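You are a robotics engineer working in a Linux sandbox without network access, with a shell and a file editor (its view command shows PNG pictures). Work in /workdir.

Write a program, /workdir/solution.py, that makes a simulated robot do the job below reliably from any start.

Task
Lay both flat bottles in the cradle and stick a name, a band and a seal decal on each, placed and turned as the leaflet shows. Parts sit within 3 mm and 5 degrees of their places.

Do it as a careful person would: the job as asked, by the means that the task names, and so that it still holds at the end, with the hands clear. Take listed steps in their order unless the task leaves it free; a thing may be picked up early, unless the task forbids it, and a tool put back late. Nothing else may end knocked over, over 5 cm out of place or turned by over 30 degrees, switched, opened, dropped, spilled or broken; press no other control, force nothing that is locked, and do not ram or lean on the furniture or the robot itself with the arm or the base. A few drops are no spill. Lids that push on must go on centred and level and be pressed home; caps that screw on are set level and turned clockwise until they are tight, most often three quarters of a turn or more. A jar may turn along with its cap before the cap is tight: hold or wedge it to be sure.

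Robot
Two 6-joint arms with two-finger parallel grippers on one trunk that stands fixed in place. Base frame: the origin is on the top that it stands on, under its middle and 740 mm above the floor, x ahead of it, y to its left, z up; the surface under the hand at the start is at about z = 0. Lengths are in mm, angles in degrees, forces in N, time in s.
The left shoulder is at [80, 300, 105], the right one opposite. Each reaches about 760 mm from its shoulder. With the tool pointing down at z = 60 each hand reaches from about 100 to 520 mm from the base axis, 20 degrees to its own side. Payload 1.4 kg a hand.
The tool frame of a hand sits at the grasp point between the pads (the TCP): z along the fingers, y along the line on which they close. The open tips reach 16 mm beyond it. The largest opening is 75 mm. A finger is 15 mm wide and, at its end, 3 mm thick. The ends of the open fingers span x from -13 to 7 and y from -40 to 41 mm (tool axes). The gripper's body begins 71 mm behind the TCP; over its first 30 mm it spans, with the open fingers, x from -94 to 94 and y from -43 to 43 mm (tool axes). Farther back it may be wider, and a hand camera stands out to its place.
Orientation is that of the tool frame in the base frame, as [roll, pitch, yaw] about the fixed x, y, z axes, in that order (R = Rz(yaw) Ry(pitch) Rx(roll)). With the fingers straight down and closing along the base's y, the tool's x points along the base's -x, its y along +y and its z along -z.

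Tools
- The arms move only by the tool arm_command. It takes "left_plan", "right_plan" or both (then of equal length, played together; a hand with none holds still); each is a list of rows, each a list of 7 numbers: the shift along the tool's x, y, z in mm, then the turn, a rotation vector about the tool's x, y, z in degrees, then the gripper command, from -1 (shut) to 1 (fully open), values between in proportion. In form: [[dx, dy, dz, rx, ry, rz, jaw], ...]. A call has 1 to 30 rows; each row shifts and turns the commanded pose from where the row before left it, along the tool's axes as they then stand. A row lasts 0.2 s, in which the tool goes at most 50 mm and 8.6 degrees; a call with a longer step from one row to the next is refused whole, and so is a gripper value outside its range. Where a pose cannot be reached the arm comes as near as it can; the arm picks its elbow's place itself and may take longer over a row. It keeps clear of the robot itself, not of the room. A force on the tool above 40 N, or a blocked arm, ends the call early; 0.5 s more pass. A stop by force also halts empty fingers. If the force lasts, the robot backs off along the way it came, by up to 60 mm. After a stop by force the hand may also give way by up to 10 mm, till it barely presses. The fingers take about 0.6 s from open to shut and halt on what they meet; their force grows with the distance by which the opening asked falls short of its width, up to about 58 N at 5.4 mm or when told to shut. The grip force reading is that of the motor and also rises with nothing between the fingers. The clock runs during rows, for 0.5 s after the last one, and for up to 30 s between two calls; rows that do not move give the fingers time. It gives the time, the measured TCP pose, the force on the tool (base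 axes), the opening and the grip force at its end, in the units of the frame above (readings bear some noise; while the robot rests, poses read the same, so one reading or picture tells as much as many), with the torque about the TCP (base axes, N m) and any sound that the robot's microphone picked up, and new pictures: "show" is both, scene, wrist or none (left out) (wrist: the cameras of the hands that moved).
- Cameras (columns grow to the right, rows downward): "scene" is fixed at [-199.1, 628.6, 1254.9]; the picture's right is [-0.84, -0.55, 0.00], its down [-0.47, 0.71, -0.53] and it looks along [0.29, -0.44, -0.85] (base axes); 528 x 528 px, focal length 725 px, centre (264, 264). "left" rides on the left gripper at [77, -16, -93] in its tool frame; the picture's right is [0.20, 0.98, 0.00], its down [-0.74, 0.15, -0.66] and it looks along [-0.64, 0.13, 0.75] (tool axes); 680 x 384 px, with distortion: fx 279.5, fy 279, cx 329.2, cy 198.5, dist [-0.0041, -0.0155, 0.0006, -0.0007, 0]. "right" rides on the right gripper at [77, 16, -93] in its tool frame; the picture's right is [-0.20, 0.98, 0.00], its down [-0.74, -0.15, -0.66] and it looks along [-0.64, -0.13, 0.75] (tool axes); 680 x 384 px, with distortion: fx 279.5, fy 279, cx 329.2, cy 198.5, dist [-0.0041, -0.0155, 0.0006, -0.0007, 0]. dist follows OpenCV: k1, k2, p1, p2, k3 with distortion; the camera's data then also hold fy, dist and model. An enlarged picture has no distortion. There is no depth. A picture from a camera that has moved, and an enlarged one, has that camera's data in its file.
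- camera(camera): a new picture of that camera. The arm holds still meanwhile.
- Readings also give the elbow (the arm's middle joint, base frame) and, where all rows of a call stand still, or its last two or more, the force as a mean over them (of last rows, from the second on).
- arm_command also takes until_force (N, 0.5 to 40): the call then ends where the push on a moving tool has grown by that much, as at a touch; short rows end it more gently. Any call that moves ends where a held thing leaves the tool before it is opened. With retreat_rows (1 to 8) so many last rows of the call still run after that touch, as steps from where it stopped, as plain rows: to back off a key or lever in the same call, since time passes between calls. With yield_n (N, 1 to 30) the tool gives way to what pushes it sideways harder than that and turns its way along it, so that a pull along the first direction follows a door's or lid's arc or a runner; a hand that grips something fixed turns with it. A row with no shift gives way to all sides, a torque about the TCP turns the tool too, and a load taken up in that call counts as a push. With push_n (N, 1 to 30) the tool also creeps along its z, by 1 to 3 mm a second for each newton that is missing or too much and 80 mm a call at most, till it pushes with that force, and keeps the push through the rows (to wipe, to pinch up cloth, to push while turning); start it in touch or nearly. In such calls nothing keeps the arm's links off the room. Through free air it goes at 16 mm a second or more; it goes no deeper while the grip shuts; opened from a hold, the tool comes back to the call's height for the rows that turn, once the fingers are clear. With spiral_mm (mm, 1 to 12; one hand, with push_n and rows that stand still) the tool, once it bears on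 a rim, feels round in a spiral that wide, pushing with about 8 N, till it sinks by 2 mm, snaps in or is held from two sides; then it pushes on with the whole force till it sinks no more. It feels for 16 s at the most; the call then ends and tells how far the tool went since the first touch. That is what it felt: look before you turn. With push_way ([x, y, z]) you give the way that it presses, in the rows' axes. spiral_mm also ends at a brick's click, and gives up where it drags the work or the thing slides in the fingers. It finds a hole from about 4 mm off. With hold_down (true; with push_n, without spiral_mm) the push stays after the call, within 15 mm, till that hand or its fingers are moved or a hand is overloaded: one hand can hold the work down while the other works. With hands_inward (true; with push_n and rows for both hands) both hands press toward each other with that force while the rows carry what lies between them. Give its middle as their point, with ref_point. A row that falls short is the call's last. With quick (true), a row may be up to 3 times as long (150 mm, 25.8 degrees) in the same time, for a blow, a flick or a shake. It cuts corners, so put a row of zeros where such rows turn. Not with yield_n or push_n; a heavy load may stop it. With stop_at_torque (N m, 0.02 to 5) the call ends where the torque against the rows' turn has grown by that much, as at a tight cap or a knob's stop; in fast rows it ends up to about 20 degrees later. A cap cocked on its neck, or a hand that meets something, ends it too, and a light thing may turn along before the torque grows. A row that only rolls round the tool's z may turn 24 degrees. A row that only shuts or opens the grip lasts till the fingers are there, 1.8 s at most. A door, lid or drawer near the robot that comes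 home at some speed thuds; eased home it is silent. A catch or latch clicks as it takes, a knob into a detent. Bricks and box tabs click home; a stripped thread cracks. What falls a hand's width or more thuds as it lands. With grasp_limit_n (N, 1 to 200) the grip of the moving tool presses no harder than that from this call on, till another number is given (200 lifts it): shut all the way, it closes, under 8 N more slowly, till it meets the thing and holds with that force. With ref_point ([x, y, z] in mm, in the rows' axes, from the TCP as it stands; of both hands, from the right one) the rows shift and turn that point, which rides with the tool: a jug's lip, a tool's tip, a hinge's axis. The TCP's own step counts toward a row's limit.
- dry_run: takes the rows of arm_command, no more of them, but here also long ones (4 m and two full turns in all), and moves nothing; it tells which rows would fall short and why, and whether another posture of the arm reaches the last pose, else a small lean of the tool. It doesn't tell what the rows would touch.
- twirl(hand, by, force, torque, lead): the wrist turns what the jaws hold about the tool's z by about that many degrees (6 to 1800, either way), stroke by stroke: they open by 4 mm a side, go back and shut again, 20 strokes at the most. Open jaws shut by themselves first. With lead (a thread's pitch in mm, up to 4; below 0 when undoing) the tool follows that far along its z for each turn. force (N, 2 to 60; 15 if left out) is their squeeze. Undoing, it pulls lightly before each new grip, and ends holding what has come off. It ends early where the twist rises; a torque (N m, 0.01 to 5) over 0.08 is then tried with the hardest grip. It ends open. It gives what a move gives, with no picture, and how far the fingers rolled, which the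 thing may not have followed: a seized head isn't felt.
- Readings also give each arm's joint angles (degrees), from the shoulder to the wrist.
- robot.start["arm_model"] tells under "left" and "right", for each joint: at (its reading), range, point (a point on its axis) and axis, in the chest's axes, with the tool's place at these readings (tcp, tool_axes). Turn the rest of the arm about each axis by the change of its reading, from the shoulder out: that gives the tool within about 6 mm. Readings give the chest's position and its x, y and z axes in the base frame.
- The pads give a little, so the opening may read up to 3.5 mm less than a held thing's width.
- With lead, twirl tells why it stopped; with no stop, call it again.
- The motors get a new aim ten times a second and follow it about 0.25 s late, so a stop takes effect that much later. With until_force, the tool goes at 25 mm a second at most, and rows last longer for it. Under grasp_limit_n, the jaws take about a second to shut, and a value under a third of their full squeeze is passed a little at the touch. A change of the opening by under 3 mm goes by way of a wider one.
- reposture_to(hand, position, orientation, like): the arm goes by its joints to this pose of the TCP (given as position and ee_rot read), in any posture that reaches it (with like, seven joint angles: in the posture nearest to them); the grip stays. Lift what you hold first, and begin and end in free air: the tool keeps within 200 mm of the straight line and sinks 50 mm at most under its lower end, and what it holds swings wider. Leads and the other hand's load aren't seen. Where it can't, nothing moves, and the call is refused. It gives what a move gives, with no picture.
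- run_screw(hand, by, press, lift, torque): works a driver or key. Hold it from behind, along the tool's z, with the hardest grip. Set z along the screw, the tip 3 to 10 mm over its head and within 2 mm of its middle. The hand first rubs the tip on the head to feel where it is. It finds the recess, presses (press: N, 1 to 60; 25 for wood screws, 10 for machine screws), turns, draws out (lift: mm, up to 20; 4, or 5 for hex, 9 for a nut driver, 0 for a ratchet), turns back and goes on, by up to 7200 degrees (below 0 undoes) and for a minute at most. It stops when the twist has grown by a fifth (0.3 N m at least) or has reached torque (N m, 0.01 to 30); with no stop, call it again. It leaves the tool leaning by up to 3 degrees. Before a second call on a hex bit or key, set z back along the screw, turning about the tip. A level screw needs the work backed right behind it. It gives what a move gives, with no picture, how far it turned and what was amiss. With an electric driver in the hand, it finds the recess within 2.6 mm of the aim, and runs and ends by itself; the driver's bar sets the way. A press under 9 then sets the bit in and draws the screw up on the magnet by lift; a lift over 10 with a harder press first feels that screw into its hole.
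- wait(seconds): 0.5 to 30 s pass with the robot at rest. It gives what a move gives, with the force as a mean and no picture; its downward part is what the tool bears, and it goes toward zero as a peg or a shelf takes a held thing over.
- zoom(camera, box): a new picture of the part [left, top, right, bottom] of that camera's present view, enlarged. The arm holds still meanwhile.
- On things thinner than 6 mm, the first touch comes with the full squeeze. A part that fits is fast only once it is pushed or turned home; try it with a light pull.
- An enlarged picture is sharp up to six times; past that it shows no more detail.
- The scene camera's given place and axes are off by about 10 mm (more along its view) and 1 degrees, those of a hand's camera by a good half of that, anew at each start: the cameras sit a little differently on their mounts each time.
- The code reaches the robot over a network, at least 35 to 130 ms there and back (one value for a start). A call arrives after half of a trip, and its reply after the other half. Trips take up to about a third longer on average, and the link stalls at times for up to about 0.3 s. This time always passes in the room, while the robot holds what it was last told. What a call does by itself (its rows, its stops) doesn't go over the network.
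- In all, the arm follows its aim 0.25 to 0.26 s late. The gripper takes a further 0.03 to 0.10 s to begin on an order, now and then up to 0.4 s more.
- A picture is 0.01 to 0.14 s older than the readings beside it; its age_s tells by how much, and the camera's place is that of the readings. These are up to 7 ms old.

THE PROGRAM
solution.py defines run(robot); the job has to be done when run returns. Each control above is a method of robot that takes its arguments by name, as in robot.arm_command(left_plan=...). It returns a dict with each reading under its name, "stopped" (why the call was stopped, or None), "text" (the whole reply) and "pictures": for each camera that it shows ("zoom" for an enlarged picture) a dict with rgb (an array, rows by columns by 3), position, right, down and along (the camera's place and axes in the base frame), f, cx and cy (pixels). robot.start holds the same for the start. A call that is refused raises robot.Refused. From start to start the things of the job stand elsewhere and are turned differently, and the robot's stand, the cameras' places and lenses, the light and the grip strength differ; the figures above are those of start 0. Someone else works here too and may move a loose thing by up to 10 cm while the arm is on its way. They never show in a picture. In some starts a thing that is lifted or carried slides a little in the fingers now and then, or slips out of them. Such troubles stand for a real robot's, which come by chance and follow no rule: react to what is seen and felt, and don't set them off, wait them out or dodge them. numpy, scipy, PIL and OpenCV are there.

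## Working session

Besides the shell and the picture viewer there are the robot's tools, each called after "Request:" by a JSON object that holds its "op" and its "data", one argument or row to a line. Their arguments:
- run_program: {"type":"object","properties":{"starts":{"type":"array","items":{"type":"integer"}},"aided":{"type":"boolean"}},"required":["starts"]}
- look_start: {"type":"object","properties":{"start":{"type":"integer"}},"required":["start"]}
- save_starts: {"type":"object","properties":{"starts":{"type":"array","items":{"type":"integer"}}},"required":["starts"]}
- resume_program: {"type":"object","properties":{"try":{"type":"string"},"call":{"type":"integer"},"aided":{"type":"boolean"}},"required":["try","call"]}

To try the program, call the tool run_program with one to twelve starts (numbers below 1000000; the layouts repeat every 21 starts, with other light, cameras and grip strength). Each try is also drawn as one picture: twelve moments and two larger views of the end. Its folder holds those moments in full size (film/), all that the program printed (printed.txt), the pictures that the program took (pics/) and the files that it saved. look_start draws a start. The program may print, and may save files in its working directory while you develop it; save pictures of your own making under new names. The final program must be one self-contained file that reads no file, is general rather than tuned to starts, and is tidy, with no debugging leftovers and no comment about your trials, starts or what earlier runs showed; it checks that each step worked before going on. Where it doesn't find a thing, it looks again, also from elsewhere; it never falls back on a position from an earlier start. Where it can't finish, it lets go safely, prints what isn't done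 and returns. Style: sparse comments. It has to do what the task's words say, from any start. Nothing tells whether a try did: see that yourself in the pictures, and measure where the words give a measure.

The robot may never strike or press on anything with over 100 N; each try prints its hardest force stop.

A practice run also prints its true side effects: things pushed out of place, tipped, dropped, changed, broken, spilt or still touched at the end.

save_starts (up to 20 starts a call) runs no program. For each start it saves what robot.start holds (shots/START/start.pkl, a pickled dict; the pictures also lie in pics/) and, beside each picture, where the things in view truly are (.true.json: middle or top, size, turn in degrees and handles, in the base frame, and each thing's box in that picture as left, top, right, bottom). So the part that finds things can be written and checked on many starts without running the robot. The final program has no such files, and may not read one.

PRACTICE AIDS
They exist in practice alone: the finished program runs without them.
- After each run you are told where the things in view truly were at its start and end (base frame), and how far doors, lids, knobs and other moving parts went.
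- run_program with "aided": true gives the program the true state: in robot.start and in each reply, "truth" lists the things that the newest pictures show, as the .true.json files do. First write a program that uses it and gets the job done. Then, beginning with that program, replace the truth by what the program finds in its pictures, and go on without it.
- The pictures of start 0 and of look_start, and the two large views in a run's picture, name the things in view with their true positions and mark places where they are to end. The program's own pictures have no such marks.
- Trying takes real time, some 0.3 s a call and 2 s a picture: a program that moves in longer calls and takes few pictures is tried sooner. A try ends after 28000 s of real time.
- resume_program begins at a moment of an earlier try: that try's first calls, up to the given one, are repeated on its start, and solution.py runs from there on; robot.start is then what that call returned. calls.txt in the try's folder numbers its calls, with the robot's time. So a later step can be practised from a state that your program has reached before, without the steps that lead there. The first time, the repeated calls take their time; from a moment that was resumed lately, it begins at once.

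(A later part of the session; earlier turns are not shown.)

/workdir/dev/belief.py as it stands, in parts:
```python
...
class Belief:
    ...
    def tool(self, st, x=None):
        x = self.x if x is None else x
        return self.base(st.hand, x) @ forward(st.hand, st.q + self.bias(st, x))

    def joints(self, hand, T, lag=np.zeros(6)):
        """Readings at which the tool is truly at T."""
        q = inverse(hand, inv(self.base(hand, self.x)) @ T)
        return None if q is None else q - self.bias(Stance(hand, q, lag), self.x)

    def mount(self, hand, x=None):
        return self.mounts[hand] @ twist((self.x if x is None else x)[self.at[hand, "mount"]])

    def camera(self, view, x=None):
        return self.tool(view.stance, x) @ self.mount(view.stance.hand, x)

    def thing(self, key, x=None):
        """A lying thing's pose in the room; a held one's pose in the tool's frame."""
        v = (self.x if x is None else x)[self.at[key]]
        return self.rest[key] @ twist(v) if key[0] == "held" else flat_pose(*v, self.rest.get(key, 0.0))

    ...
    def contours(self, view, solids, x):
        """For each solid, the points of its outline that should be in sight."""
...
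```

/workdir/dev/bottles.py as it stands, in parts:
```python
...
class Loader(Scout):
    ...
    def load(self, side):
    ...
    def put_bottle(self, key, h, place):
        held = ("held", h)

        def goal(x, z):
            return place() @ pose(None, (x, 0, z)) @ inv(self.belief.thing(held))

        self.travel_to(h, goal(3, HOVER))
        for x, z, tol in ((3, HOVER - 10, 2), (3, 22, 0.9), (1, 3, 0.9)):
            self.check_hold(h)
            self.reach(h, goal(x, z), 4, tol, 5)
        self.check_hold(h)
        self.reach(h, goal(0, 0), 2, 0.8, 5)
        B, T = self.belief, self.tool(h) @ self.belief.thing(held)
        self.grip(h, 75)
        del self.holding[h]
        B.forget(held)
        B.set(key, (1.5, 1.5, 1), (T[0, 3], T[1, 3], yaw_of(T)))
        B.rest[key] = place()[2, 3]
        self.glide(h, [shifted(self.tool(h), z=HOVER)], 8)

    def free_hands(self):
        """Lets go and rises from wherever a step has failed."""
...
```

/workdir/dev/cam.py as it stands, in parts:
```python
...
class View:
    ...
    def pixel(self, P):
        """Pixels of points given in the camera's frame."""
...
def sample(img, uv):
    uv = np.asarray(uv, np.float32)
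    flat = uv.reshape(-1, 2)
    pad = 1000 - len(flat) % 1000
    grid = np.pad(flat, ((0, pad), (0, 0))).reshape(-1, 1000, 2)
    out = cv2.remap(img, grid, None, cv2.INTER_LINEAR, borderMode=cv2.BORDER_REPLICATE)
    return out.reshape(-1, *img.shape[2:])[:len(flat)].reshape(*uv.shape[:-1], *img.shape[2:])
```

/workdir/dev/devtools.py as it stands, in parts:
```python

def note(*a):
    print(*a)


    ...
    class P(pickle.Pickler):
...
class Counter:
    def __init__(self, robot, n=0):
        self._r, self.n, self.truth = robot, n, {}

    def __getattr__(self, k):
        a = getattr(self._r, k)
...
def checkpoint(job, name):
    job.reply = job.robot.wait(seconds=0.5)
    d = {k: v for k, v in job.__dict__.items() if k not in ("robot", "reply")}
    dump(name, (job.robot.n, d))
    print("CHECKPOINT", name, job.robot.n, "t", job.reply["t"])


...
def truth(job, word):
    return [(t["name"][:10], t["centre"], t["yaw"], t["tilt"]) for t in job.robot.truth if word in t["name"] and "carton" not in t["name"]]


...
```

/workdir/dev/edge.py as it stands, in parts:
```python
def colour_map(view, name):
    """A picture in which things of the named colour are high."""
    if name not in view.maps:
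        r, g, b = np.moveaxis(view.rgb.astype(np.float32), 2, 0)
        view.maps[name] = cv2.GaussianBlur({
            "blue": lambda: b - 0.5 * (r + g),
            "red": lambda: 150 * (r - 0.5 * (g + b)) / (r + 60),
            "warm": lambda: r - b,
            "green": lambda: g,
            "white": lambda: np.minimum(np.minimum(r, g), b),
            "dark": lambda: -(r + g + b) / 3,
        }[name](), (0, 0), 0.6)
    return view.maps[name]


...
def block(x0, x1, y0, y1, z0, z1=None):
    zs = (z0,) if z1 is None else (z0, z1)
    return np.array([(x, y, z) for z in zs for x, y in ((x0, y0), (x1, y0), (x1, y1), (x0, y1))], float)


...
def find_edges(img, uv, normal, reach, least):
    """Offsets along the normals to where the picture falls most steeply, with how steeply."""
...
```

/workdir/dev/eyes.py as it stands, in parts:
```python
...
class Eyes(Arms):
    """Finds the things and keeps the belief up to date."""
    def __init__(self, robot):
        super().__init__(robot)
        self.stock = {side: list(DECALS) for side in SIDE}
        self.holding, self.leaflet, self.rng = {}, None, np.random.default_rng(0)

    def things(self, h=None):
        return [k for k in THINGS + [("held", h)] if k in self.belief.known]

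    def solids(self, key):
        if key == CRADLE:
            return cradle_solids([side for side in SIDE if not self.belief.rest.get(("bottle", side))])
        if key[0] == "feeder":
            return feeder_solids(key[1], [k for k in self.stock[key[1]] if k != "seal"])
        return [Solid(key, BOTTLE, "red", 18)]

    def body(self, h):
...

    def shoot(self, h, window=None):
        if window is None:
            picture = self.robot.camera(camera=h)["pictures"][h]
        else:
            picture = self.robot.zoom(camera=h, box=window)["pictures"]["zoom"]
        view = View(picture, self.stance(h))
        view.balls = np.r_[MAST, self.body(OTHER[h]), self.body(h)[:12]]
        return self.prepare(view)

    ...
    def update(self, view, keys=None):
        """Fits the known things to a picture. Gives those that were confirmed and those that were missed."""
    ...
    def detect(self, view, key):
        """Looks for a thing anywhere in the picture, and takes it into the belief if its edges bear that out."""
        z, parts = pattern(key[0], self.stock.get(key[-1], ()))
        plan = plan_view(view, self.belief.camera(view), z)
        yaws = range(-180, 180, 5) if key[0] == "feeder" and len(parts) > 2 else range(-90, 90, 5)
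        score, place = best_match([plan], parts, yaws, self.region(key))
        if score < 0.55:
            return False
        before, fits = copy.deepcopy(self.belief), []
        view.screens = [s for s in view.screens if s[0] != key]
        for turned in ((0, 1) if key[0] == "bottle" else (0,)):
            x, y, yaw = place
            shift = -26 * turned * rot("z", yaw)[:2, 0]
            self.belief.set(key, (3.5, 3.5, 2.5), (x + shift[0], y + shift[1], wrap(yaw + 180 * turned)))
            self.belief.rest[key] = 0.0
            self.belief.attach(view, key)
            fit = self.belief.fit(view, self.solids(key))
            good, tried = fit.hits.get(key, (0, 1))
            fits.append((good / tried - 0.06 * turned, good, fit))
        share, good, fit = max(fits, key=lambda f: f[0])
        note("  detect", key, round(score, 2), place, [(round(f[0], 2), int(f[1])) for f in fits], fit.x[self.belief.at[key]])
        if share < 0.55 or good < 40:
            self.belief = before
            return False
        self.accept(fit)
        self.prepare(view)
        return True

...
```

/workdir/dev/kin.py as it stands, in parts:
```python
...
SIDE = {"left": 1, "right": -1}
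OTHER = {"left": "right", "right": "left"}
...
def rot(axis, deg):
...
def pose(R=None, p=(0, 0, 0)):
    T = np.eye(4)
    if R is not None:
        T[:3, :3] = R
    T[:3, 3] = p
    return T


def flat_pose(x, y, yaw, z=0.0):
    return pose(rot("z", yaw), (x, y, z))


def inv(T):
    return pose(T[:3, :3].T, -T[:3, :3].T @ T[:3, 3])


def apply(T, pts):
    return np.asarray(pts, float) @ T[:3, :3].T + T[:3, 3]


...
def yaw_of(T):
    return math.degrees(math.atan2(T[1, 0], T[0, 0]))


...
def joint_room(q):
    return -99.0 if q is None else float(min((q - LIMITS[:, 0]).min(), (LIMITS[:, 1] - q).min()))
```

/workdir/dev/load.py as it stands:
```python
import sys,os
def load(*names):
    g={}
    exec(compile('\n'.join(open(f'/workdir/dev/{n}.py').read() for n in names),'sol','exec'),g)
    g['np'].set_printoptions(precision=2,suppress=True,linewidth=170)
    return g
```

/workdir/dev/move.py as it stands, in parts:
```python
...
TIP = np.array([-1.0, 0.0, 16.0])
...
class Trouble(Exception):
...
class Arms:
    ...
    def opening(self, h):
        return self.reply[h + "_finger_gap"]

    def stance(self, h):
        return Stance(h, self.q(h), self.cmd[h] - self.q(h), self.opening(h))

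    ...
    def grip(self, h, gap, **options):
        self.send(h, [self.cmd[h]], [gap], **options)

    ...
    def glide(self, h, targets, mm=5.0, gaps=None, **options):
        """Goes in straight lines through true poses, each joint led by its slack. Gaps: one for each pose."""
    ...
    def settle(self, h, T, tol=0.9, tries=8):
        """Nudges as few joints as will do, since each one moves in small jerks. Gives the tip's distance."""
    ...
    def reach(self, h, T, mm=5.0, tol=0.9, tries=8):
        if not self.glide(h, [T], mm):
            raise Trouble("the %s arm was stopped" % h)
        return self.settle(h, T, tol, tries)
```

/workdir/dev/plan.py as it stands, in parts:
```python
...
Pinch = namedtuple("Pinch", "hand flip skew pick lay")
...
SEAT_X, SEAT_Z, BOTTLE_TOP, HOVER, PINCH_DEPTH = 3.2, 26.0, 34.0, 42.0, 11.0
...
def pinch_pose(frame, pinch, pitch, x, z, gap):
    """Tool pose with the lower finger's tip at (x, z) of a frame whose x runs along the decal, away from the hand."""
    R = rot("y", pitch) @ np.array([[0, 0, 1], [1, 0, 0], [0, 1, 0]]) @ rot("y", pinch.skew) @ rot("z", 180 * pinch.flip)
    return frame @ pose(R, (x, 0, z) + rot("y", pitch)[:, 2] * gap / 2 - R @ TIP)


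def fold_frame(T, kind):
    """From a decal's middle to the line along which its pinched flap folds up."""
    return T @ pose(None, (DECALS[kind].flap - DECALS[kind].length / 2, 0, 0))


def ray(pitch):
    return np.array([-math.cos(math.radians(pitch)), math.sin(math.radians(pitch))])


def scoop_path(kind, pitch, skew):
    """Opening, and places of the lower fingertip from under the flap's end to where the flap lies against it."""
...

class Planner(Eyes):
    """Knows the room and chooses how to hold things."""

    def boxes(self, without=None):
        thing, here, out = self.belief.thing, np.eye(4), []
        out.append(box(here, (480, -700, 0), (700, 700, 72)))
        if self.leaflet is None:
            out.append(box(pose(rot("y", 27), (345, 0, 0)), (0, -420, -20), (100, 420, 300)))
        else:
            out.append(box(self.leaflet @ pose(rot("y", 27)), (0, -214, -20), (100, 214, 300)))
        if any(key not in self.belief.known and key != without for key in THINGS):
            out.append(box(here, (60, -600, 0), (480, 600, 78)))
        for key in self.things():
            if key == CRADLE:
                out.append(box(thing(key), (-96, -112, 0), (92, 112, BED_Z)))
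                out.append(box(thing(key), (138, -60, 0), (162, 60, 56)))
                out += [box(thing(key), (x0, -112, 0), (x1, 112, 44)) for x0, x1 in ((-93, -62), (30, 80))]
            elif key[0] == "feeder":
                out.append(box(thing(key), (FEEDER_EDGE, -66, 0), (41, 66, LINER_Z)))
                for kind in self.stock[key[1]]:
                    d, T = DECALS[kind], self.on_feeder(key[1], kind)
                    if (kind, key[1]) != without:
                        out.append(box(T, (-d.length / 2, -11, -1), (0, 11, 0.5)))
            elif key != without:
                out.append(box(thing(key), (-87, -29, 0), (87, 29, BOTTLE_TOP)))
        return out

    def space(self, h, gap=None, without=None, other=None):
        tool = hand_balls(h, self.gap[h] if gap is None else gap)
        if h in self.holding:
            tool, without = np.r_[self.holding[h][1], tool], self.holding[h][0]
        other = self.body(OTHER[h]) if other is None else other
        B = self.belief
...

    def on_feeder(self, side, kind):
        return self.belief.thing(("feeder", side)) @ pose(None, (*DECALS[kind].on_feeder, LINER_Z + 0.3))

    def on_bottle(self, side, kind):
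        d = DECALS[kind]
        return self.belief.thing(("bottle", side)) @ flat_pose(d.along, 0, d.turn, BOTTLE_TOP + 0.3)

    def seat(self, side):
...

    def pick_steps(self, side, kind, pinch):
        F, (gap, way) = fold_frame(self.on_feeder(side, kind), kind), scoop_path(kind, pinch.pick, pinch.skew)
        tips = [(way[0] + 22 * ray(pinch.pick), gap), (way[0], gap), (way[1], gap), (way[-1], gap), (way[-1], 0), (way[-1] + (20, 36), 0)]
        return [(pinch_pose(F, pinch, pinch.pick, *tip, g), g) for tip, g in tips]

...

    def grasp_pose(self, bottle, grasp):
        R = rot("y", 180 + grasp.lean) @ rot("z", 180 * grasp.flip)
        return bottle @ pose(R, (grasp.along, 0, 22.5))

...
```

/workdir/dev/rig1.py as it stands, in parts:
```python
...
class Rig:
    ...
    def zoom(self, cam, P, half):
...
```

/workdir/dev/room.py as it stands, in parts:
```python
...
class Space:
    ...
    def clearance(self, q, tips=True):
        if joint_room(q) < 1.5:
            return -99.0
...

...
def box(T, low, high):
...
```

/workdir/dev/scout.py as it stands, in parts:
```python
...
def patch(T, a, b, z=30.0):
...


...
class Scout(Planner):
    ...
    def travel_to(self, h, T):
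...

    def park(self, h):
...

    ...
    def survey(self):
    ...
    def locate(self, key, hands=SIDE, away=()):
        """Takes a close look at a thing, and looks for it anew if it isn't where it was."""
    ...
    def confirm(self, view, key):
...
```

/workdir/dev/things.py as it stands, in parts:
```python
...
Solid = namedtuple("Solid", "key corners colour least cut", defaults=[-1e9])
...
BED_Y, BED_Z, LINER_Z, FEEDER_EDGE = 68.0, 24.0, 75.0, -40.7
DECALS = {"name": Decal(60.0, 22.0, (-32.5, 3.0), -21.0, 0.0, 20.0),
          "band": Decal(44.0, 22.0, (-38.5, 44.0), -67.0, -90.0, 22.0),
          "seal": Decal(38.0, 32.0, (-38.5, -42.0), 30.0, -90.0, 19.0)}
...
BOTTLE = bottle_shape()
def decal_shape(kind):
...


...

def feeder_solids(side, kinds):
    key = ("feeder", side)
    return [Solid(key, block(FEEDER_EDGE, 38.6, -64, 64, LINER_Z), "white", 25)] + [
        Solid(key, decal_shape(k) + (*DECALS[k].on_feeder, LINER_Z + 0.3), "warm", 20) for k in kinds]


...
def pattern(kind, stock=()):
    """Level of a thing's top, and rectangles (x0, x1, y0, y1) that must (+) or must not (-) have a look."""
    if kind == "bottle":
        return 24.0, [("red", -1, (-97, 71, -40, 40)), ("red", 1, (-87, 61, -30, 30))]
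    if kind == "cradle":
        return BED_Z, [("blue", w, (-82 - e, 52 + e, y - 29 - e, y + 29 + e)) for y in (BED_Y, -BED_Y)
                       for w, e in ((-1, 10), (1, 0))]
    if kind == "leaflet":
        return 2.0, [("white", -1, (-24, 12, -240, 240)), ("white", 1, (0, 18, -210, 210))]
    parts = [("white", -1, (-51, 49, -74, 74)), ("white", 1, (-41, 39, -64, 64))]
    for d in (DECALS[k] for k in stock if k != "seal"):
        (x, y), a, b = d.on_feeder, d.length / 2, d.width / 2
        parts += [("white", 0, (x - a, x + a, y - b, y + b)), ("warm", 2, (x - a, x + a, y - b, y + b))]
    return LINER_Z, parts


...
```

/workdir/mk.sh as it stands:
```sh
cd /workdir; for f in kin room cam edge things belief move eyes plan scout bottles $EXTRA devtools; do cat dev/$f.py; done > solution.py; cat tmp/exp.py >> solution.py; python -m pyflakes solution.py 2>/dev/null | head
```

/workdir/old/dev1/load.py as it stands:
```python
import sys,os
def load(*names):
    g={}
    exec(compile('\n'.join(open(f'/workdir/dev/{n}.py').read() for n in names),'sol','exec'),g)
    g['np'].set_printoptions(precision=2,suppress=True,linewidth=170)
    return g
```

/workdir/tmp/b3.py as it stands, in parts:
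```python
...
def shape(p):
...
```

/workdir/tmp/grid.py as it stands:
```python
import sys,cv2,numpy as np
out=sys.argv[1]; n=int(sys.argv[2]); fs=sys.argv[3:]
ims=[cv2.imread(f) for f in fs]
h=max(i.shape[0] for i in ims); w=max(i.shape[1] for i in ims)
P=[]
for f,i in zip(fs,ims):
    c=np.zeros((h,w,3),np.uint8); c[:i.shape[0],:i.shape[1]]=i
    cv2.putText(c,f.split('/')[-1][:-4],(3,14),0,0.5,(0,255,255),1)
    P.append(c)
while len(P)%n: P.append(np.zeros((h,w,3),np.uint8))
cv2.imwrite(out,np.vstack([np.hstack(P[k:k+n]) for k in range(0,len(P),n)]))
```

```bash
cd /workdir && python - <<'E'
s=open('dev/devtools.py').read()
s=s.replace('''def note(*a):
    print(*a)
''','''_log = []
_ctr = [None]


def note(*a):
    if __name__ == "builtins" or globals().get("OFFLINE"):
        return print(*a)
    with open("log.txt", "a") as f:
        print(_ctr[0].n if _ctr[0] else "", *a, file=f)
    if str(a[0]).startswith("TROUBLE"):
        print(_ctr[0].n if _ctr[0] else "", *a)


def overlay(E, v, reach=3):
    B = E.belief
    im = v.rgb[..., ::-1].copy()
    for s, p, n, uv in B.contours(v, [s for k in E.things(v.stance.hand) for s in E.solids(k)], B.x):
        off, st = find_edges(colour_map(v, s.colour), uv, n, reach, s.least)
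        for u, o, t in zip(uv, off, st):
            cv2.circle(im, tuple((u * 16).round().astype(int)), 14, (0, 255, 0) if t > 0 and abs(o) < 1.1 else (0, 255, 255) if t > 0 else (255, 0, 255), -1, cv2.LINE_AA, 4)
    return im


def keep(name, rgb):
    import os
    os.makedirs("ov", exist_ok=True)
    cv2.imwrite("ov/%03d%s.jpg" % (_ctr[0].n if _ctr[0] else 0, name), np.clip(rgb, 0, 255).astype(np.uint8)[..., ::-1] if rgb.ndim == 3 else np.clip(rgb, 0, 255).astype(np.uint8))


def _update(self, view, keys=None, _f=Eyes.update):
    out = _f(self, view, keys)
    if _ctr[0]:
        keep("", overlay(self, view)[..., ::-1])
    return out


Eyes.update = _update
''')
s=s.replace("        self._r, self.n, self.truth = robot, n, {}\n","        self._r, self.n, self.truth = robot, n, {}\n        _ctr[0] = self\n")
open('dev/devtools.py','w').write(s)
E
sed -i 's/g={}/g={"OFFLINE":1}/' dev/load.py; ls runs/030_start9/pics | grep png | tr '\n' ' '; ls runs/030_start4/pics | grep png | tr '\n' ' '
```

```text
000_left.png 000_right.png 000_scene.png 010_left.png 012_left.png 015_left.png 017_left.png 021_right.png 024_right.png 026_right.png 029_right.png 032_right.png 034_right.png 037_right.png 041_left.png 043_left.png 047_left.png 052_left.png 054_left.png 060_left.png 065_left.png 068_left.png 073_left.png 081_left.png 089_left.png 099_left.png 103_right.png 108_right.png 111_right.png 113_right.png 119_right.png 121_right.png 127_right.png 134_right.png 142_right.png 153_right.png 000_left.png 000_right.png 000_scene.png 010_left.png 012_left.png 014_left.png 017_left.png 021_right.png 024_right.png 026_right.png 029_right.png 031_right.png 034_right.png 038_left.png 040_left.png 045_left.png 051_left.png 053_left.png 055_left.png 060_left.png 063_left.png 067_left.png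 075_left.png 082_left.png 089_left.png 093_right.png 098_right.png 100_right.png 104_right.png 109_right.png 112_right.png 115_right.png 123_right.png 130_right.png 142_right.png 
```

```bash
cd /workdir && python tmp/grid.py tmp/a.png 2 runs/030_start4/pics/{109,130}_right.png runs/030_start9/pics/{121,142}_right.png; sed -n '18,24p' runs/030_start9/calls.txt; grep -c . runs/030_start9/calls.txt
```

```text
18 42.5 s arm_command
19 42.6 s camera
20 46.0 s arm_command
21 46.1 s camera
22 48.0 s arm_command
23 48.1 s camera
24 57.6 s arm_command
130
```

View /workdir/tmp/a.png

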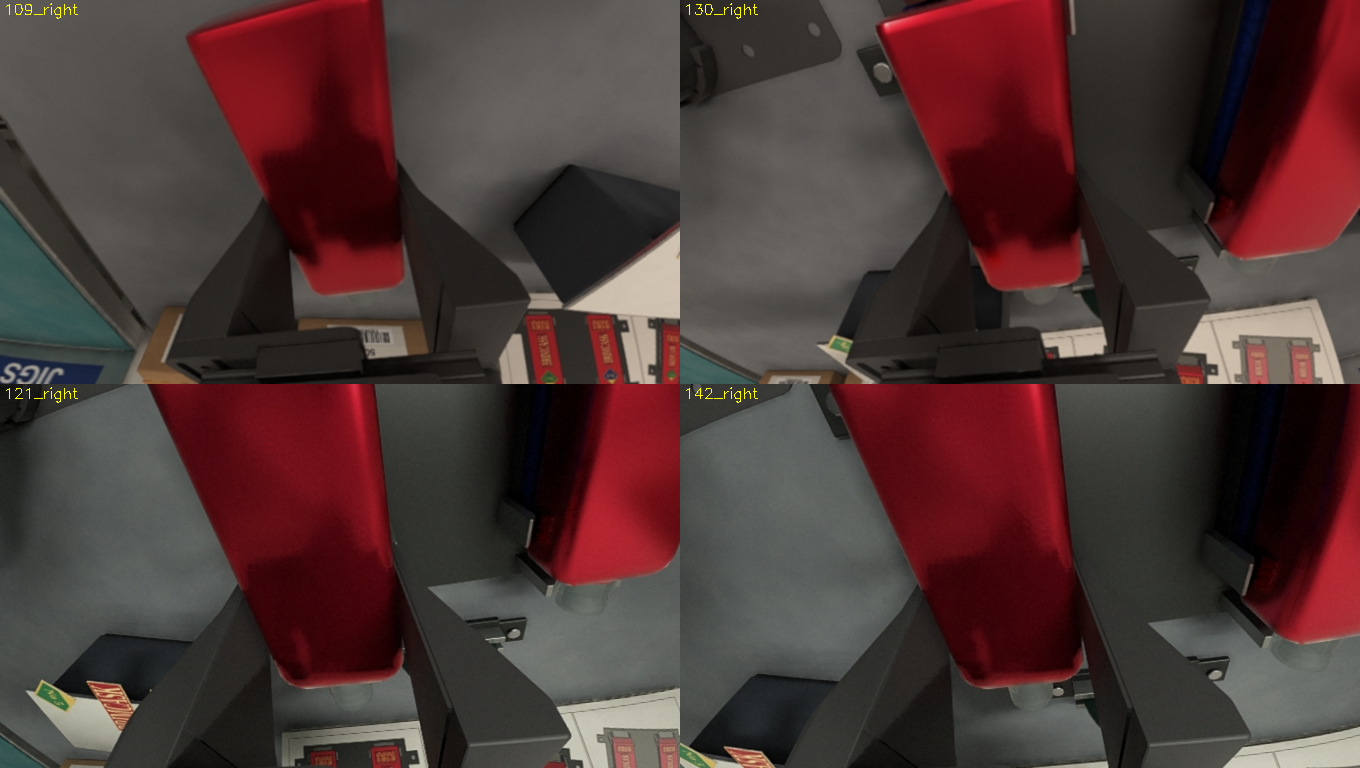

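```bash
cd /workdir && python - <<'E'
s=open('dev/eyes.py').read()
s=s.replace('''        self.stock = {side: list(DECALS) for side in SIDE}
''','''        self.slots = {(kind, side): (side, flat_pose(*d.on_feeder, 0, LINER_Z + 0.3))
                      for kind, d in DECALS.items() for side in SIDE}
''')
s=s.replace('''            return feeder_solids(key[1], [k for k in self.stock[key[1]] if k != "seal"])
        return [Solid(key, BOTTLE, "red", 18)]
''','''            return feeder_solids(key, self.stock(key[1]))
        return [Solid(key, BOTTLE, "red", 18, 16 if key[0] == "bottle" and self.belief.rest[key] else -1)]

    def stock(self, side):
        return [(kind, T) for (kind, _), (feeder, T) in self.slots.items() if feeder == side]
''')
s=s.replace("pattern(key[0], self.stock.get(key[-1], ()))","pattern(key[0], self.stock(key[-1]))")
s=s.replace('''    def shoot(self, h, window=None):
        if window is None:
            picture = self.robot.camera(camera=h)["pictures"][h]
        else:
            picture = self.robot.zoom(camera=h, box=window)["pictures"]["zoom"]
''','''    def shoot(self, h, points=None):
        """A picture from a hand's camera; an enlarged one of the points, if there are any."""
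        if points is None:
            picture = self.robot.camera(camera=h)["pictures"][h]
        else:
            lens = self.lens[h]
            uv = lens.pixel(apply(inv(self.tool(h) @ self.belief.mount(h)), points))
            size = lens.size * np.clip((np.ptp(uv, axis=0) / lens.size).max(), 0.25, 0.9)
            corner = np.clip((uv.min(0) + uv.max(0) - size) / 2, 0, lens.size - size)
            picture = self.robot.zoom(camera=h, box=[int(v) for v in (*corner, *(corner + size))])["pictures"]["zoom"]
''')
open('dev/eyes.py','w').write(s)
s=open('dev/things.py').read()
s=s.replace('''def feeder_solids(side, kinds):
    key = ("feeder", side)
    return [Solid(key, block(FEEDER_EDGE, 38.6, -64, 64, LINER_Z), "white", 25)] + [
        Solid(key, decal_shape(k) + (*DECALS[k].on_feeder, LINER_Z + 0.3), "warm", 20) for k in kinds]
''','''def feeder_solids(key, stock):
    return [Solid(key, block(FEEDER_EDGE, 38.6, -64, 64, LINER_Z), "white", 25)] + [
        Solid(key, apply(T, decal_shape(kind)), "warm", 20) for kind, T in stock if kind != "seal"]
''')
s=s.replace('''    for d in (DECALS[k] for k in stock if k != "seal"):
        (x, y), a, b = d.on_feeder, d.length / 2, d.width / 2
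        parts += [("white", 0, (x - a, x + a, y - b, y + b)), ("warm", 2, (x - a, x + a, y - b, y + b))]
''','''    for kind, T in stock:
        corners = apply(T, decal_shape(kind) * (0.5 if kind == "seal" else 1))
        bounds = (corners[:, 0].min(), corners[:, 0].max(), corners[:, 1].min(), corners[:, 1].max())
        parts += [("white", -2, bounds)] if kind == "seal" else [("white", 0, bounds), ("warm", 2, bounds)]
''')
open('dev/things.py','w').write(s)
s=open('dev/edge.py').read()
s=s.replace('''            "green": lambda: g,
''','''            "gold": lambda: np.minimum(r, g) - b,
''')
open('dev/edge.py','w').write(s)
s=open('dev/plan.py').read()
s=s.replace('''                for kind in self.stock[key[1]]:
                    d, T = DECALS[kind], self.on_feeder(key[1], kind)
                    if (kind, key[1]) != without:
                        out.append(box(T, (-d.length / 2, -11, -1), (0, 11, 0.5)))
''','''                out += [box(self.on_feeder(decal), (-DECALS[decal[0]].length / 2, -11, -1), (0, 11, 0.5))
                        for decal, (side, _) in self.slots.items() if side == key[1] and decal != without]
''')
s=s.replace('''    def on_feeder(self, side, kind):
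        return self.belief.thing(("feeder", side)) @ pose(None, (*DECALS[kind].on_feeder, LINER_Z + 0.3))

    def on_bottle(self, side, kind):
        d = DECALS[kind]
        return self.belief.thing(("bottle", side)) @ flat_pose(d.along, 0, d.turn, BOTTLE_TOP + 0.3)
''','''    def on_feeder(self, decal):
        side, T = self.slots[decal]
        return self.belief.thing(("feeder", side)) @ T

    def on_bottle(self, decal):
        d = DECALS[decal[0]]
        return self.belief.thing(("bottle", decal[1])) @ flat_pose(d.along, 0, d.turn, BOTTLE_TOP + 0.3)
''')
a=s.index("    def pick_steps"); b=s.index("    def grasp_pose")
s=s[:a]+'''    def best_pitch(self, decal, pinch, place, picking):
        """The least awkward pitch at which to take a decal from a place or to lay it there, and its cost."""
        kind, best = decal[0], (np.inf, None)
        for pitch in sorted(range(30, 81 if picking else 91, 5), key=lambda p: abs(p - 52)):
            price, arc = 0.02 * (pitch - 52) ** 2, fold_path(kind, pitch)
            tips = [(arc[0], 0), (arc[-1] + (0, 20), 0)]
            if picking:
                gap, way = scoop_path(kind, pitch, pinch.skew)
                tips += [(tip, gap) for tip in (way[0] + 22 * ray(pitch), way[0], way[1], way[-1])]
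            else:
                tips += [(arc[0] + (-16, 2), 10)]
            if price < best[0] and tips[-1][1] <= 75:
                steps = [(pinch_pose(fold_frame(place, kind), pinch, pitch, *tip, gap), gap) for tip, gap in tips]
                strain = self.strain(pinch.hand, steps, decal)
                if strain is not None and price + strain < best[0]:
                    best = price + strain, pitch
        return best

    def choose_pinch(self, decal, source, goal):
        options = []
        for h, flip, skew in itertools.product(SIDE, (0, 1), range(-60, 61, 15)):
            pinch = Pinch(h, flip, skew, 0, 0)
            cost, lay = self.best_pitch(decal, pinch, goal, False)
            more, pick = (0, None) if lay is None else self.best_pitch(decal, pinch, source, True)
            if pick is not None:
                options.append((cost + more + 0.35 * abs(skew) + 3 * (h != decal[1]), Pinch(h, flip, skew, pick, lay)))
        return sorted(options)

'''+s[b:]
s=s.replace('''class Planner(Eyes):''','''def fold_path(kind, pitch):
    """Places of the fingertips from where the held decal lies flat up to where only its far end touches."""
    d = DECALS[kind]
    rest = d.length - d.flap
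    return [(rest, 0) + rest * ray(pitch * t) + (d.flap - PINCH_DEPTH) * ray(pitch) for t in np.linspace(0, 1, 7)]


class Planner(Eyes):''')
open('dev/plan.py','w').write(s)
s=open('dev/bottles.py').read()
s=s.replace('''        B.rest[key] = place()[2, 3]
''','''        B.rest[key] = float(place()[2, 3])
''')
open('dev/bottles.py','w').write(s)
E
cat > dev/prints.py <<'E'


# ---------------------------------------------------------------- finding a decal by its gold print

FINE = 3.0  # cells to the mm


def cells(a, b):
    x, y = np.meshgrid(np.arange(-round(a * FINE), round(a * FINE) + 1), np.arange(-round(b * FINE), round(b * FINE) + 1))
    return np.dstack([x, y, 0 * x]) / FINE


def within(kind, p, margin):
    a, b = DECALS[kind].length / 2, DECALS[kind].width / 2
    x, y = np.abs(p[..., 0]), np.abs(p[..., 1])
    return (x * b + y * a - a * b) / math.hypot(a, b) < margin if kind == "seal" else np.maximum(x - a, y - b) < margin


def relief(img):
    return cv2.GaussianBlur(img, (0, 0), 0.35 * FINE) - cv2.GaussianBlur(img, (0, 0), 1.8 * FINE)


def gold_at(view, T, p):
    """The gold in a picture at points of a frame, and which of them are in sight."""
    uv = view.pixel(apply(T, p))
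    return sample(colour_map(view, "gold"), uv), view.inside(uv) & (sample(view.mask, uv) < 0.5)


class Print:
    """A decal's look, taken from a picture in which its pose T is known."""

    def __init__(self, kind, view, T):
        self.kind, self.p = kind, cells(DECALS[kind].length / 2 + 3, DECALS[kind].width / 2 + 3)
        gold, seen = gold_at(view, T, self.p)
        inside = within(kind, self.p, 0.2)
        self.look = relief(gold * inside)
        self.quality = float(self.look[within(kind, self.p, -1)].std() * seen[inside].all())
        keep("print", 128 + 4 * self.look)

    def find(self, view, T, reach=9.0, held=False):
        """How well the print is seen near the pose T, its (x, y, turn) there, and the height of a held one's fold."""
        d = DECALS[self.kind]
        fold = d.flap - d.length / 2
        used = within(self.kind, self.p, 2) & (self.p[..., 0] > (fold + 1.5 if held else -99))
        field = cells(self.p[-1, -1, 0] + reach, self.p[-1, -1, 1] + reach)
        look, best = (self.look * used).astype(np.float32), (0.0, np.zeros(3))

        def laid(x, y, turn, height=0.0):
            slope = math.degrees(math.atan2(height, d.length - d.flap))
            end = pose(None, (d.length / 2, 0, 0))
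            return T @ flat_pose(x, y, turn) @ end @ pose(rot("y", slope)) @ inv(end)

        for turn, height in itertools.product(np.arange(-1.6 * reach, 1.7 * reach, 2.4), (0, 3, 6) if held else (0,)):
            gold, seen = gold_at(view, laid(0, 0, turn, height), field)
            img = relief(gold) * seen
            power = cv2.matchTemplate(img * img, used.astype(np.float32), cv2.TM_CCORR) + 0.5 * used.sum()
            score = cv2.matchTemplate(img, look, cv2.TM_CCORR) / np.sqrt(power * (look ** 2).sum())
            j, i = np.unravel_index(np.argmax(score), score.shape)
            if score[j, i] > best[0]:
                shift = rot("z", turn)[:2, :2] @ (np.array([i, j]) / FINE - reach)
                best = float(score[j, i]), np.r_[shift, turn, height]

        def misfit(v):
            gold, seen = gold_at(view, laid(*v[:3], v[3] * held), self.p)
            img = (relief(gold) * seen)[used]
            return np.r_[img / (np.linalg.norm(img) + 1e-6) - look[used] / np.linalg.norm(look), 0.03 * (v[3] - 2)]

        if best[0] < 0.25:
            return best[0], np.zeros(3), 0.0
        v = best[1]
        for _ in range(6):
            J = np.array([(misfit(v + e) - misfit(v - e)) / 0.3 for e in 0.15 * np.eye(4)]).T
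            v = v - np.clip(1.5 * np.linalg.lstsq(J, misfit(v), rcond=None)[0], -1, 1)
        keep("match", np.vstack([128 + 4 * relief(gold_at(view, laid(*v[:3], v[3] * held), self.p)[0]), 128 + 4 * look]))
        return float(1 - (misfit(v)[:-1] ** 2).sum() / 2), v[:3], float(v[3])
E
cat > dev/decals.py <<'E'


# ---------------------------------------------------------------- the decals

class Labeller(Loader):
    """Peels the decals off their feeders and sticks them on."""

    def __init__(self, robot):
        super().__init__(robot)
        self.prints = {}

    def close_up(self, h, T, kind, margin=12):
        return self.shoot(h, patch(T, DECALS[kind].length / 2 + margin, DECALS[kind].width / 2 + margin, 0))

    def learn(self, decal):
        key, places = ("feeder", self.slots[decal][0]), []
        for _ in range(3):
            h = self.locate(key, away=places).stance.hand
            view = self.close_up(h, self.on_feeder(decal), decal[0], 22)
            self.update(view, [key])
            look = Print(decal[0], view, inv(self.belief.camera(view)) @ self.on_feeder(decal))
            note("print", decal, round(look.quality, 1))
            if decal not in self.prints or look.quality > self.prints[decal].quality:
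                self.prints[decal] = look
            if look.quality > 3:
                return
            places.append(view.told[:3, 3])

    def measure(self, h, decal, place, **options):
        view = self.close_up(h, place, decal[0])
        found = self.prints[decal].find(view, inv(self.belief.camera(view)) @ place, **options)
        note("measure", decal, round(found[0], 2), found[1], round(found[2], 1), truth(self, decal[0]))
        return found

    def peel(self, decal, pinch):
        h, kind, key = pinch.hand, decal[0], ("feeder", self.slots[decal][0])
        gap, way = scoop_path(kind, pinch.pick, pinch.skew)

        def at(tip, opening=gap):
            return pinch_pose(fold_frame(self.on_feeder(decal), kind), pinch, pinch.pick, *tip, opening)

        self.park(OTHER[h])
        self.grip(h, gap)
        self.travel_to(h, at(way[0] + 22 * ray(pinch.pick) + (0, 10)))
        for tip in (way[0] + 22 * ray(pinch.pick), way[0]):
            if not self.confirm(self.shoot(h), key):
                raise Trouble("the feeder isn't where it was")
            self.reach(h, at(tip), 4, 1.2, 4)
        self.update(self.shoot(h))
        self.settle(h, at(way[0]))
        self.spy("before", decal, h)
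        self.glide(h, [at(way[1])], 2)
        self.spy("touch", decal, h)
        self.glide(h, [at(tip) for tip in way[2:5]], 2)
        self.spy("half", decal, h)
        self.glide(h, [at(tip) for tip in way[5:]], 2)
        self.settle(h, at(way[-1]), 1.2, 3)
        self.spy("up", decal, h)
        gaps = list(np.linspace(gap, 0, int(gap / 4) + 2)[1:])
        self.glide(h, [at(way[-1], g) for g in gaps], gaps=gaps)
        self.grip(h, 0)
        self.spy("shut", decal, h)
        arc = [tip + way[-1] - fold_path(kind, pinch.pick)[0] for tip in fold_path(kind, pinch.pick)]
        self.glide(h, [at(tip, 0) for tip in arc[1:] + [arc[-1] + (0, 20)]], 3)
        self.spy("peeled", decal, h)
        score, _, _ = self.measure(h, decal, self.on_feeder(decal))
        if score > 0.5:
            raise Trouble("the decal stayed on the feeder")
        out = inv(at((0, 0), 0))[:3, :3] @ self.on_feeder(decal)[:3, :3] @ rot("y", pinch.pick)[:, 0]
        self.holding[h] = decal, np.array([(*(TIP + out * s), 13) for s in np.arange(8, DECALS[kind].length - 12, 12)])
        del self.slots[decal]

    def lay(self, decal, pinch, place):
        h, kind, pitch, d = pinch.hand, decal[0], pinch.lay, DECALS[decal[0]]
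        arc, aim = [tip + (0, 2) for tip in fold_path(kind, pitch)], np.eye(4)
        lead = max(0.0, (pitch - 55) / 5)

        def at(tip, opening=0.0):
            return pinch_pose(fold_frame(place() @ aim, kind), pinch, pitch, *tip, opening)

        self.travel_to(h, at(arc[-1] + (lead, 22)))
        for z in (8, 1):
            self.update(self.shoot(h))
            self.reach(h, at(arc[-1] + (lead, z)), 4, 1.2, 4)
        self.spy("over", decal, h)
        down = [tip + (lead * k / 6, -k / 3) for k, tip in enumerate(arc)][::-1]
        self.glide(h, [at(tip) for tip in down[:4]], 2.5)
        self.spy("bent", decal, h)
        self.glide(h, [at(tip) for tip in down[4:]], 2.5)
        self.settle(h, at(arc[0]))
        for attempt in range(7):
            self.update(self.shoot(h))
            self.spy("down", decal, h)
            score, (x, y, turn), height = self.measure(h, decal, place(), held=True)
            if score < 0.4:
                raise Trouble("the decal isn't seen under the fingers")
            if math.hypot(x, y) < 0.7 + 0.12 * attempt and abs(turn) < 1.2 + 0.2 * attempt:
                break
            stand = inv(place()) @ self.tool(h) @ inv(inv(place() @ aim) @ at(arc[0]))
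            aim = inv(flat_pose(x, y, turn)) @ flat_pose(*stand[:2, 3], yaw_of(stand))
            self.settle(h, at(arc[0]), 0.6, 5)
        start = inv(fold_frame(place() @ aim, kind)) @ self.tool(h)
        tip = apply(start, TIP)[[0, 2]]
        self.glide(h, [at(tip, g) for g in (5, 10)], gaps=[5, 10])
        self.spy("open", decal, h)
        back = np.array([-d.flap - 5, tip[1]])
        self.glide(h, [at(back, 10)], 2)
        self.spy("off", decal, h)
        del self.holding[h]
        self.glide(h, [at(back + (0, 25), 10)], 5)
        self.update(self.shoot(h))
        self.measure(h, decal, place())

    def spy(self, *a):
        pass
E
cat > tmp/exp.py <<'E'
def watch(J, h, target, direction, dist, avoid):
    rng = np.random.default_rng(0); M=J.belief.mount(h)
    best, sp = None, J.space(h,other=avoid)
    direction = np.array(direction, float) / np.linalg.norm(direction)
    for _ in range(3000):
        d = direction + rng.normal(size=3) * 0.2; d /= np.linalg.norm(d)
        a = M[:3, :3] @ np.array([rng.uniform(-0.6, 0.6), rng.uniform(-0.45, -0.3), 1]); a /= np.linalg.norm(a)
        R = Rotation.from_rotvec(d * rng.uniform(-np.pi, np.pi)).as_matrix() @ Rotation.align_vectors([d], [a])[0].as_matrix()
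        dd = dist * rng.uniform(0.9, 1.5)
        q = J.belief.joints(h, pose(R, target - d * dd - R @ M[:3, 3]))
        if joint_room(q) < 5: continue
        cost = np.linalg.norm(d - direction) + dd / dist * 0.3
        if (best is None or cost < best[0]) and sp.clearance(q) > 40: best = cost, q
    return best[1]
class Dev(Labeller):
    def spy(self,tag,decal,h):
        v=self.shoot(h,apply(self.tool(h),[TIP+(i,j,k) for i in (-30,30) for j in (-25,25) for k in (-15,30)]))
        keep('spy_'+tag,v.rgb); note('spy',tag,truth(self,decal[0]),self.opening(h))
def run(robot):
    J=Dev(Counter(robot))
    J.survey(); checkpoint(J,'survey')
    for side in SIDE: J.load(side)
    checkpoint(J,'bottles')
    for kind in DECALS:
        decal=(kind,'left')
        try:
            J.learn(decal); o=J.choose_pinch(decal,J.on_feeder(decal),J.on_bottle(decal)); note(o[0]); checkpoint(J,kind+'0')
            J.peel(decal,o[0][1]); checkpoint(J,kind+'1')
            J.lay(decal,o[0][1],lambda:J.on_bottle(decal)); checkpoint(J,kind+'2')
        except Trouble as t:
            note('TROUBLE',t); J.free_hands()
E
sed -i 's/belief move eyes plan scout bottles/prints belief move eyes plan scout bottles decals/' mk.sh; sh mk.sh; python -c "import solution"
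```

```text
(no output)
```

Request:
{"op": "run_program", "data": {
  "starts": [4],
  "aided": true
}}

```text
start 4: the program ran to its end; ended at 516 s after 429 calls; force stops 0; side effects: none; picture: runs/031_start4/film.png
truly, at the start (base frame, mm): flat red bottle middle [314.0, 345.0, 17.0], turned -78.0 degrees; band decal middle [194.0, 223.0, 75.0], turned -4.0 degrees; name decal middle [197.0, 182.0, 75.0], turned -94.0 degrees; blue seal decal middle [187.0, 138.0, 75.0], turned -4.0 degrees; flat red bottle middle [270.0, -455.0, 17.0], turned -71.0 degrees; band decal middle [266.0, -183.0, 75.0], turned -7.0 degrees; name decal middle [267.0, -225.0, 75.0], turned -97.0 degrees; green seal decal middle [255.0, -269.0, 75.0], turned -7.0 degrees; decal feeder middle [299.0, -232.0, 38.0], turned -97.0 degrees; name decal carton middle [560.0, -390.0, 35.0], turned -87.0 degrees; decal feeder middle [229.0, 176.0, 38.0], turned -94.0 degrees; leaflet middle [512.0, -58.0, 133.0], turned -87.0 degrees; decal squeegee middle [315.0, -60.0, 30.0], turned -90.0 degrees; seal decal carton middle [550.0, -565.0, 35.0], turned -95.0 degrees
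truly, at the end (base frame, mm): flat red bottle middle [168.0, 9.0, 43.0], turned -90.0 degrees; band decal middle [315.0, 118.0, 1.0], turned 24.0 degrees; blue seal decal middle [161.0, 67.0, 3.0], turned -3.0 degrees; flat red bottle middle [169.0, -127.0, 43.0], turned -90.0 degrees; band decal middle [266.0, -183.0, 75.0], turned -7.0 degrees; name decal middle [267.0, -225.0, 75.0], turned -97.0 degrees; green seal decal middle [255.0, -269.0, 75.0], turned -7.0 degrees; decal squeegee middle [315.0, -60.0, 30.0], turned -90.0 degrees; decal feeder middle [229.0, 176.0, 38.0], turned -94.0 degrees; decal feeder middle [299.0, -232.0, 38.0], turned -97.0 degrees; leaflet middle [512.0, -58.0, 133.0], turned -87.0 degrees; seal decal carton middle [550.0, -565.0, 35.0], turned -95.0 degrees; name decal carton middle [560.0, -390.0, 35.0], turned -87.0 degrees
CHECKPOINT survey 33 t 71.1
92 TROUBLE the bottle couldn't be lifted
CHECKPOINT bottles 142 t 214.7
CHECKPOINT name0 146 t 221.2
CHECKPOINT name1 186 t 272.0
CHECKPOINT name2 275 t 346.0
CHECKPOINT band0 279 t 353.8
CHECKPOINT band1 318 t 397.8
CHECKPOINT band2 358 t 436.5
CHECKPOINT seal0 362 t 445.6
CHECKPOINT seal1 401 t 486.9
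427 TROUBLE the decal isn't seen under the fingers
```

```bash
cd /workdir && grep -v "fit\|settle" runs/031_start4/log.txt | sed -n '/TROUBLE/,$p' | sed "s/name decal//g; s/band decal//g; s/\.0//g" | cut -c1-170 | head -120; grep -B3 TROUBLE runs/031_start4/log.txt | head -4 | cut -c1-400
```

```text
92 TROUBLE the bottle couldn't be lifted
100   detect ('bottle', 'right') 0.78 (np.float64(279), np.float64(-447), 20) [(np.float64(0.69), 37), (np.float64(0.55), 33)] [ 277.21 -446.69   19.39]
102   detect ('bottle', 'right') 0.8 (np.float64(273), np.float64(-447), 20) [(np.float64(0.86), 81), (np.float64(0.74), 76)] [ 277.33 -445.6    19.53]
104 seat error right [ 102.45 -323.18  -26.     18.84]
104 grasp (0, Grasp(hand='right', flip=0, lean=0, along=-10))
117 held [-0.21 -01  0.   -0.   -06 -02]
119 held [-0.43  05  0.27 -09 -0.   -03]
121 held [-0.47  07  0.36 -0.14 -03 -02]
125 held [-0.5   07  0.46 -0.19 -0.1   02]
131 held [-0.27  06  0.63 -0.21 -0.31  04]
141 seat error right [1.18 0.19 0.   0.11]
145 print ('name', 'left') 15.2
145 (7.760000000000001, Pinch(hand='left', flip=0, skew=0, pick=70, lay=60))
170 spy before [('', [197, 182, 75], -94, 0), ('', [267, -225, 75], -97, 0)] 38.6
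172 spy touch [('', [197, 182, 76], -94, 0), ('', [267, -225, 75], -97, 0)] 38.9
174 spy half [('', [199, 182, 82], -94, 0), ('', [267, -225, 75], -97, 0)] 38.6
179 spy up [('', [212, 181, 82], -99, 13), ('', [267, -225, 75], -97, 0)] 38.6
182 spy shut [('', [209, 180, 85], -95, 2), ('', [267, -225, 75], -97, 0)] 0
184 spy peeled [('', [221, 180, 121], -95, 71), ('', [267, -225, 75], -97, 0)] 0
185 measure ('name', 'left') 0.17 [0. 0. 0.] 0 [('', [221, 180, 121], -95, 71), ('', [267, -225, 75], -97, 0)]
200 spy over [('', [165, 11, 87], -91, 61), ('', [267, -225, 75], -97, 0)] 0
202 spy bent [('', [159, 6, 80], -91, 39), ('', [267, -225, 75], -97, 0)] 0
213 spy down [('', [155, 7, 69], -90, 0), ('', [267, -225, 75], -97, 0)] 0
214 measure ('name', 'left') 0.88 [ 3.96 -0.93 -0.46] -0.6 [('', [155, 7, 69], -90, 0), ('', [267, -225, 75], -97, 0)]
221 spy down [('', [152, 8, 69], -90, 1), ('', [267, -225, 75], -97, 0)] 0
222 measure ('name', 'left') 0.89 [ 0.95 -0.62  0.13] -0.5 [('', [152, 8, 69], -90, 1), ('', [267, -225, 75], -97, 0)]
229 spy down [('', [152, 7, 69], -89, 0), ('', [267, -225, 75], -97, 0)] 0
230 measure ('name', 'left') 0.89 [ 0.8  -11  0.51] -0.5 [('', [152, 7, 69], -89, 0), ('', [267, -225, 75], -97, 0)]
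237 spy down [('', [152, 7, 69], -89, 0), ('', [267, -225, 75], -97, 0)] 0
238 measure ('name', 'left') 0.89 [ 0.72 -1.13  0.5 ] -0.5 [('', [152, 7, 69], -89, 0), ('', [267, -225, 75], -97, 0)]
245 spy down [('', [152, 7, 69], -90, 0), ('', [267, -225, 75], -97, 0)] 0
246 measure ('name', 'left') 0.89 [ 0.94 -0.95  0.34] -0.5 [('', [152, 7, 69], -90, 0), ('', [267, -225, 75], -97, 0)]
253 spy down [('', [152, 7, 69], -90, 0), ('', [267, -225, 75], -97, 0)] 0
254 measure ('name', 'left') 0.89 [ 0.85 -0.99  0.26] -0.5 [('', [152, 7, 69], -90, 0), ('', [267, -225, 75], -97, 0)]
261 spy down [('', [150, 5, 69], -90, 1), ('', [267, -225, 75], -97, 0)] 0
262 measure ('name', 'left') 0.86 [-12 -3.82  0.74] -0.7 [('', [150, 5, 69], -90, 1), ('', [267, -225, 75], -97, 0)]
269 spy open [('', [151, 7, 72], -90, 15), ('', [267, -225, 75], -97, 0)] 9.2
271 spy off [('', [137, 2, 72], -94, 22), ('', [267, -225, 75], -97, 0)] 9.2
274 measure ('name', 'left') 0.12 [0. 0. 0.] 0 [('', [125, -2, 85], -106, 57), ('', [267, -225, 75], -97, 0)]
278 print ('band', 'left') 12.5
278 (np.float64(6.2038685890897005), Pinch(hand='left', flip=0, skew=0, pick=65, lay=50))
302 spy before [('', [194, 223, 75], -4, 0), ('', [266, -183, 75], -7, 0)] 30.2
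304 spy touch [('', [194, 223, 75], -4, 0), ('', [266, -183, 75], -7, 0)] 30.2
306 spy half [('', [197, 223, 81], -4, 2), ('', [266, -183, 75], -7, 0)] 30.2
311 spy up [('', [200, 223, 87], -4, 41), ('', [266, -183, 75], -7, 0)] 30.2
314 spy shut [('', [202, 220, 88], -4, 34), ('', [266, -183, 75], -7, 0)] 0
316 spy peeled [('', [208, 222, 119], -2, 66), ('', [266, -183, 75], -7, 0)] 0
317 measure ('band', 'left') 0.15 [0. 0. 0.] 0 [('', [208, 222, 119], -2, 66), ('', [266, -183, 75], -7, 0)]
328 spy over [('', [102, 1, 82], -89, 51), ('', [266, -183, 75], -7, 0)] 0
330 spy bent [('', [104, 3, 82], -88, 49), ('', [266, -183, 75], -7, 0)] 0
341 spy down [('', [105, 5, 71], -89, 26), ('', [266, -183, 75], -7, 0)] 0
342 measure ('band', 'left') 0.71 [-0.18  4.56  0.44] 5.5 [('', [105, 5, 71], -89, 26), ('', [266, -183, 75], -7, 0)]
349 spy down [('', [101, 4, 70], -90, 25), ('', [266, -183, 75], -7, 0)] 0
350 measure ('band', 'left') 0.7 [ 0.56  0.51 -0.9 ] 4.1 [('', [101, 4, 70], -90, 25), ('', [266, -183, 75], -7, 0)]
352 spy open [('', [100, 0, 71], -90, 35), ('', [266, -183, 75], -7, 0)] 10.5
354 spy off [('', [100, 22, 74], -90, 37), ('', [266, -183, 75], -7, 0)] 10.5
357 measure ('band', 'left') 0.18 [0. 0. 0.] 0 [('', [100, 24, 97], -90, 49), ('', [266, -183, 75], -7, 0)]
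361 print ('seal', 'left') 28.1
361 (np.float64(5.503642044132253), Pinch(hand='left', flip=0, skew=15, pick=50, lay=50))
385 spy before [('blue seal ', [187, 138, 75], -4, 0), ('green seal', [255, -269, 75], -7, 0)] 26.5
387 spy touch [('blue seal ', [187, 138, 76], -4, 0), ('green seal', [255, -269, 75], -7, 0)] 26.5
389 spy half [('blue seal ', [190, 138, 80], -4, 0), ('green seal', [255, -269, 75], -7, 0)] 26.5
394 spy up [('blue seal ', [161, 67, 3], -3, 10), ('green seal', [255, -269, 75], -7, 0)] 26.5
397 spy shut [('blue seal ', [161, 67, 3], -3, 10), ('green seal', [255, -269, 75], -7, 0)] 0
399 spy peeled [('blue seal ', [161, 67, 3], -3, 10), ('green seal', [255, -269, 75], -7, 0)] 0
400 measure ('seal', 'left') 0.14 [0. 0. 0.] 0 [('blue seal ', [161, 67, 3], -3, 10), ('green seal', [255, -269, 75], -7, 0)]
413 spy over [('blue seal ', [161, 67, 3], -3, 10), ('green seal', [255, -269, 75], -7, 0)] 0
415 spy bent [('blue seal ', [161, 67, 3], -3, 10), ('green seal', [255, -269, 75], -7, 0)] 0
426 spy down [('blue seal ', [161, 67, 3], -3, 10), ('green seal', [255, -269, 75], -7, 0)] 0
427 measure ('seal', 'left') 0.12 [0. 0. 0.] 0 [('blue seal ', [161, 67, 3], -3, 10), ('green seal', [255, -269, 75], -7, 0)]
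427 TROUBLE the decal isn't seen under the fingers
89   fit {('feeder', 'right'): [24, 33], ('bottle', 'right'): [135, 168]} 2.6
90   settle 0 [ 0.2 -0.3 -0.4 -0.2 -0.   0.2]
92 stopped: stopped in row 7 (right hand): the held thing left the tool; the commanded pose is now the measured one
92 TROUBLE the bottle couldn't be lifted
```

```bash
cd /workdir && cat > tmp/g.py <<'E'
import sys,cv2,numpy as np,glob
# g.py cols scale files...
n=int(sys.argv[1]); sc=float(sys.argv[2]); fs=sys.argv[3:]
ims=[cv2.resize(cv2.imread(f),None,fx=sc,fy=sc,interpolation=cv2.INTER_AREA if sc<1 else cv2.INTER_CUBIC) for f in fs]
h=max(i.shape[0] for i in ims); w=max(i.shape[1] for i in ims); P=[]
for f,i in zip(fs,ims):
    c=np.zeros((h,w,3),np.uint8); c[:i.shape[0],:i.shape[1]]=i
    cv2.putText(c,f.split('/')[-1][:-4],(3,14),0,0.5,(0,255,255),1); P.append(c)
while len(P)%n: P.append(np.zeros((h,w,3),np.uint8))
cv2.imwrite('/workdir/tmp/a.png',np.vstack([np.hstack(P[k:k+n]) for k in range(0,len(P),n)]))
E
cd runs/031_start4/ov; python ../../../tmp/g.py 4 0.58 17[0249]spy* 182spy* 30[246]spy* 31[14]spy* 38[579]spy* 341spy* 35[24]spy*
```

```text
(no output)
```

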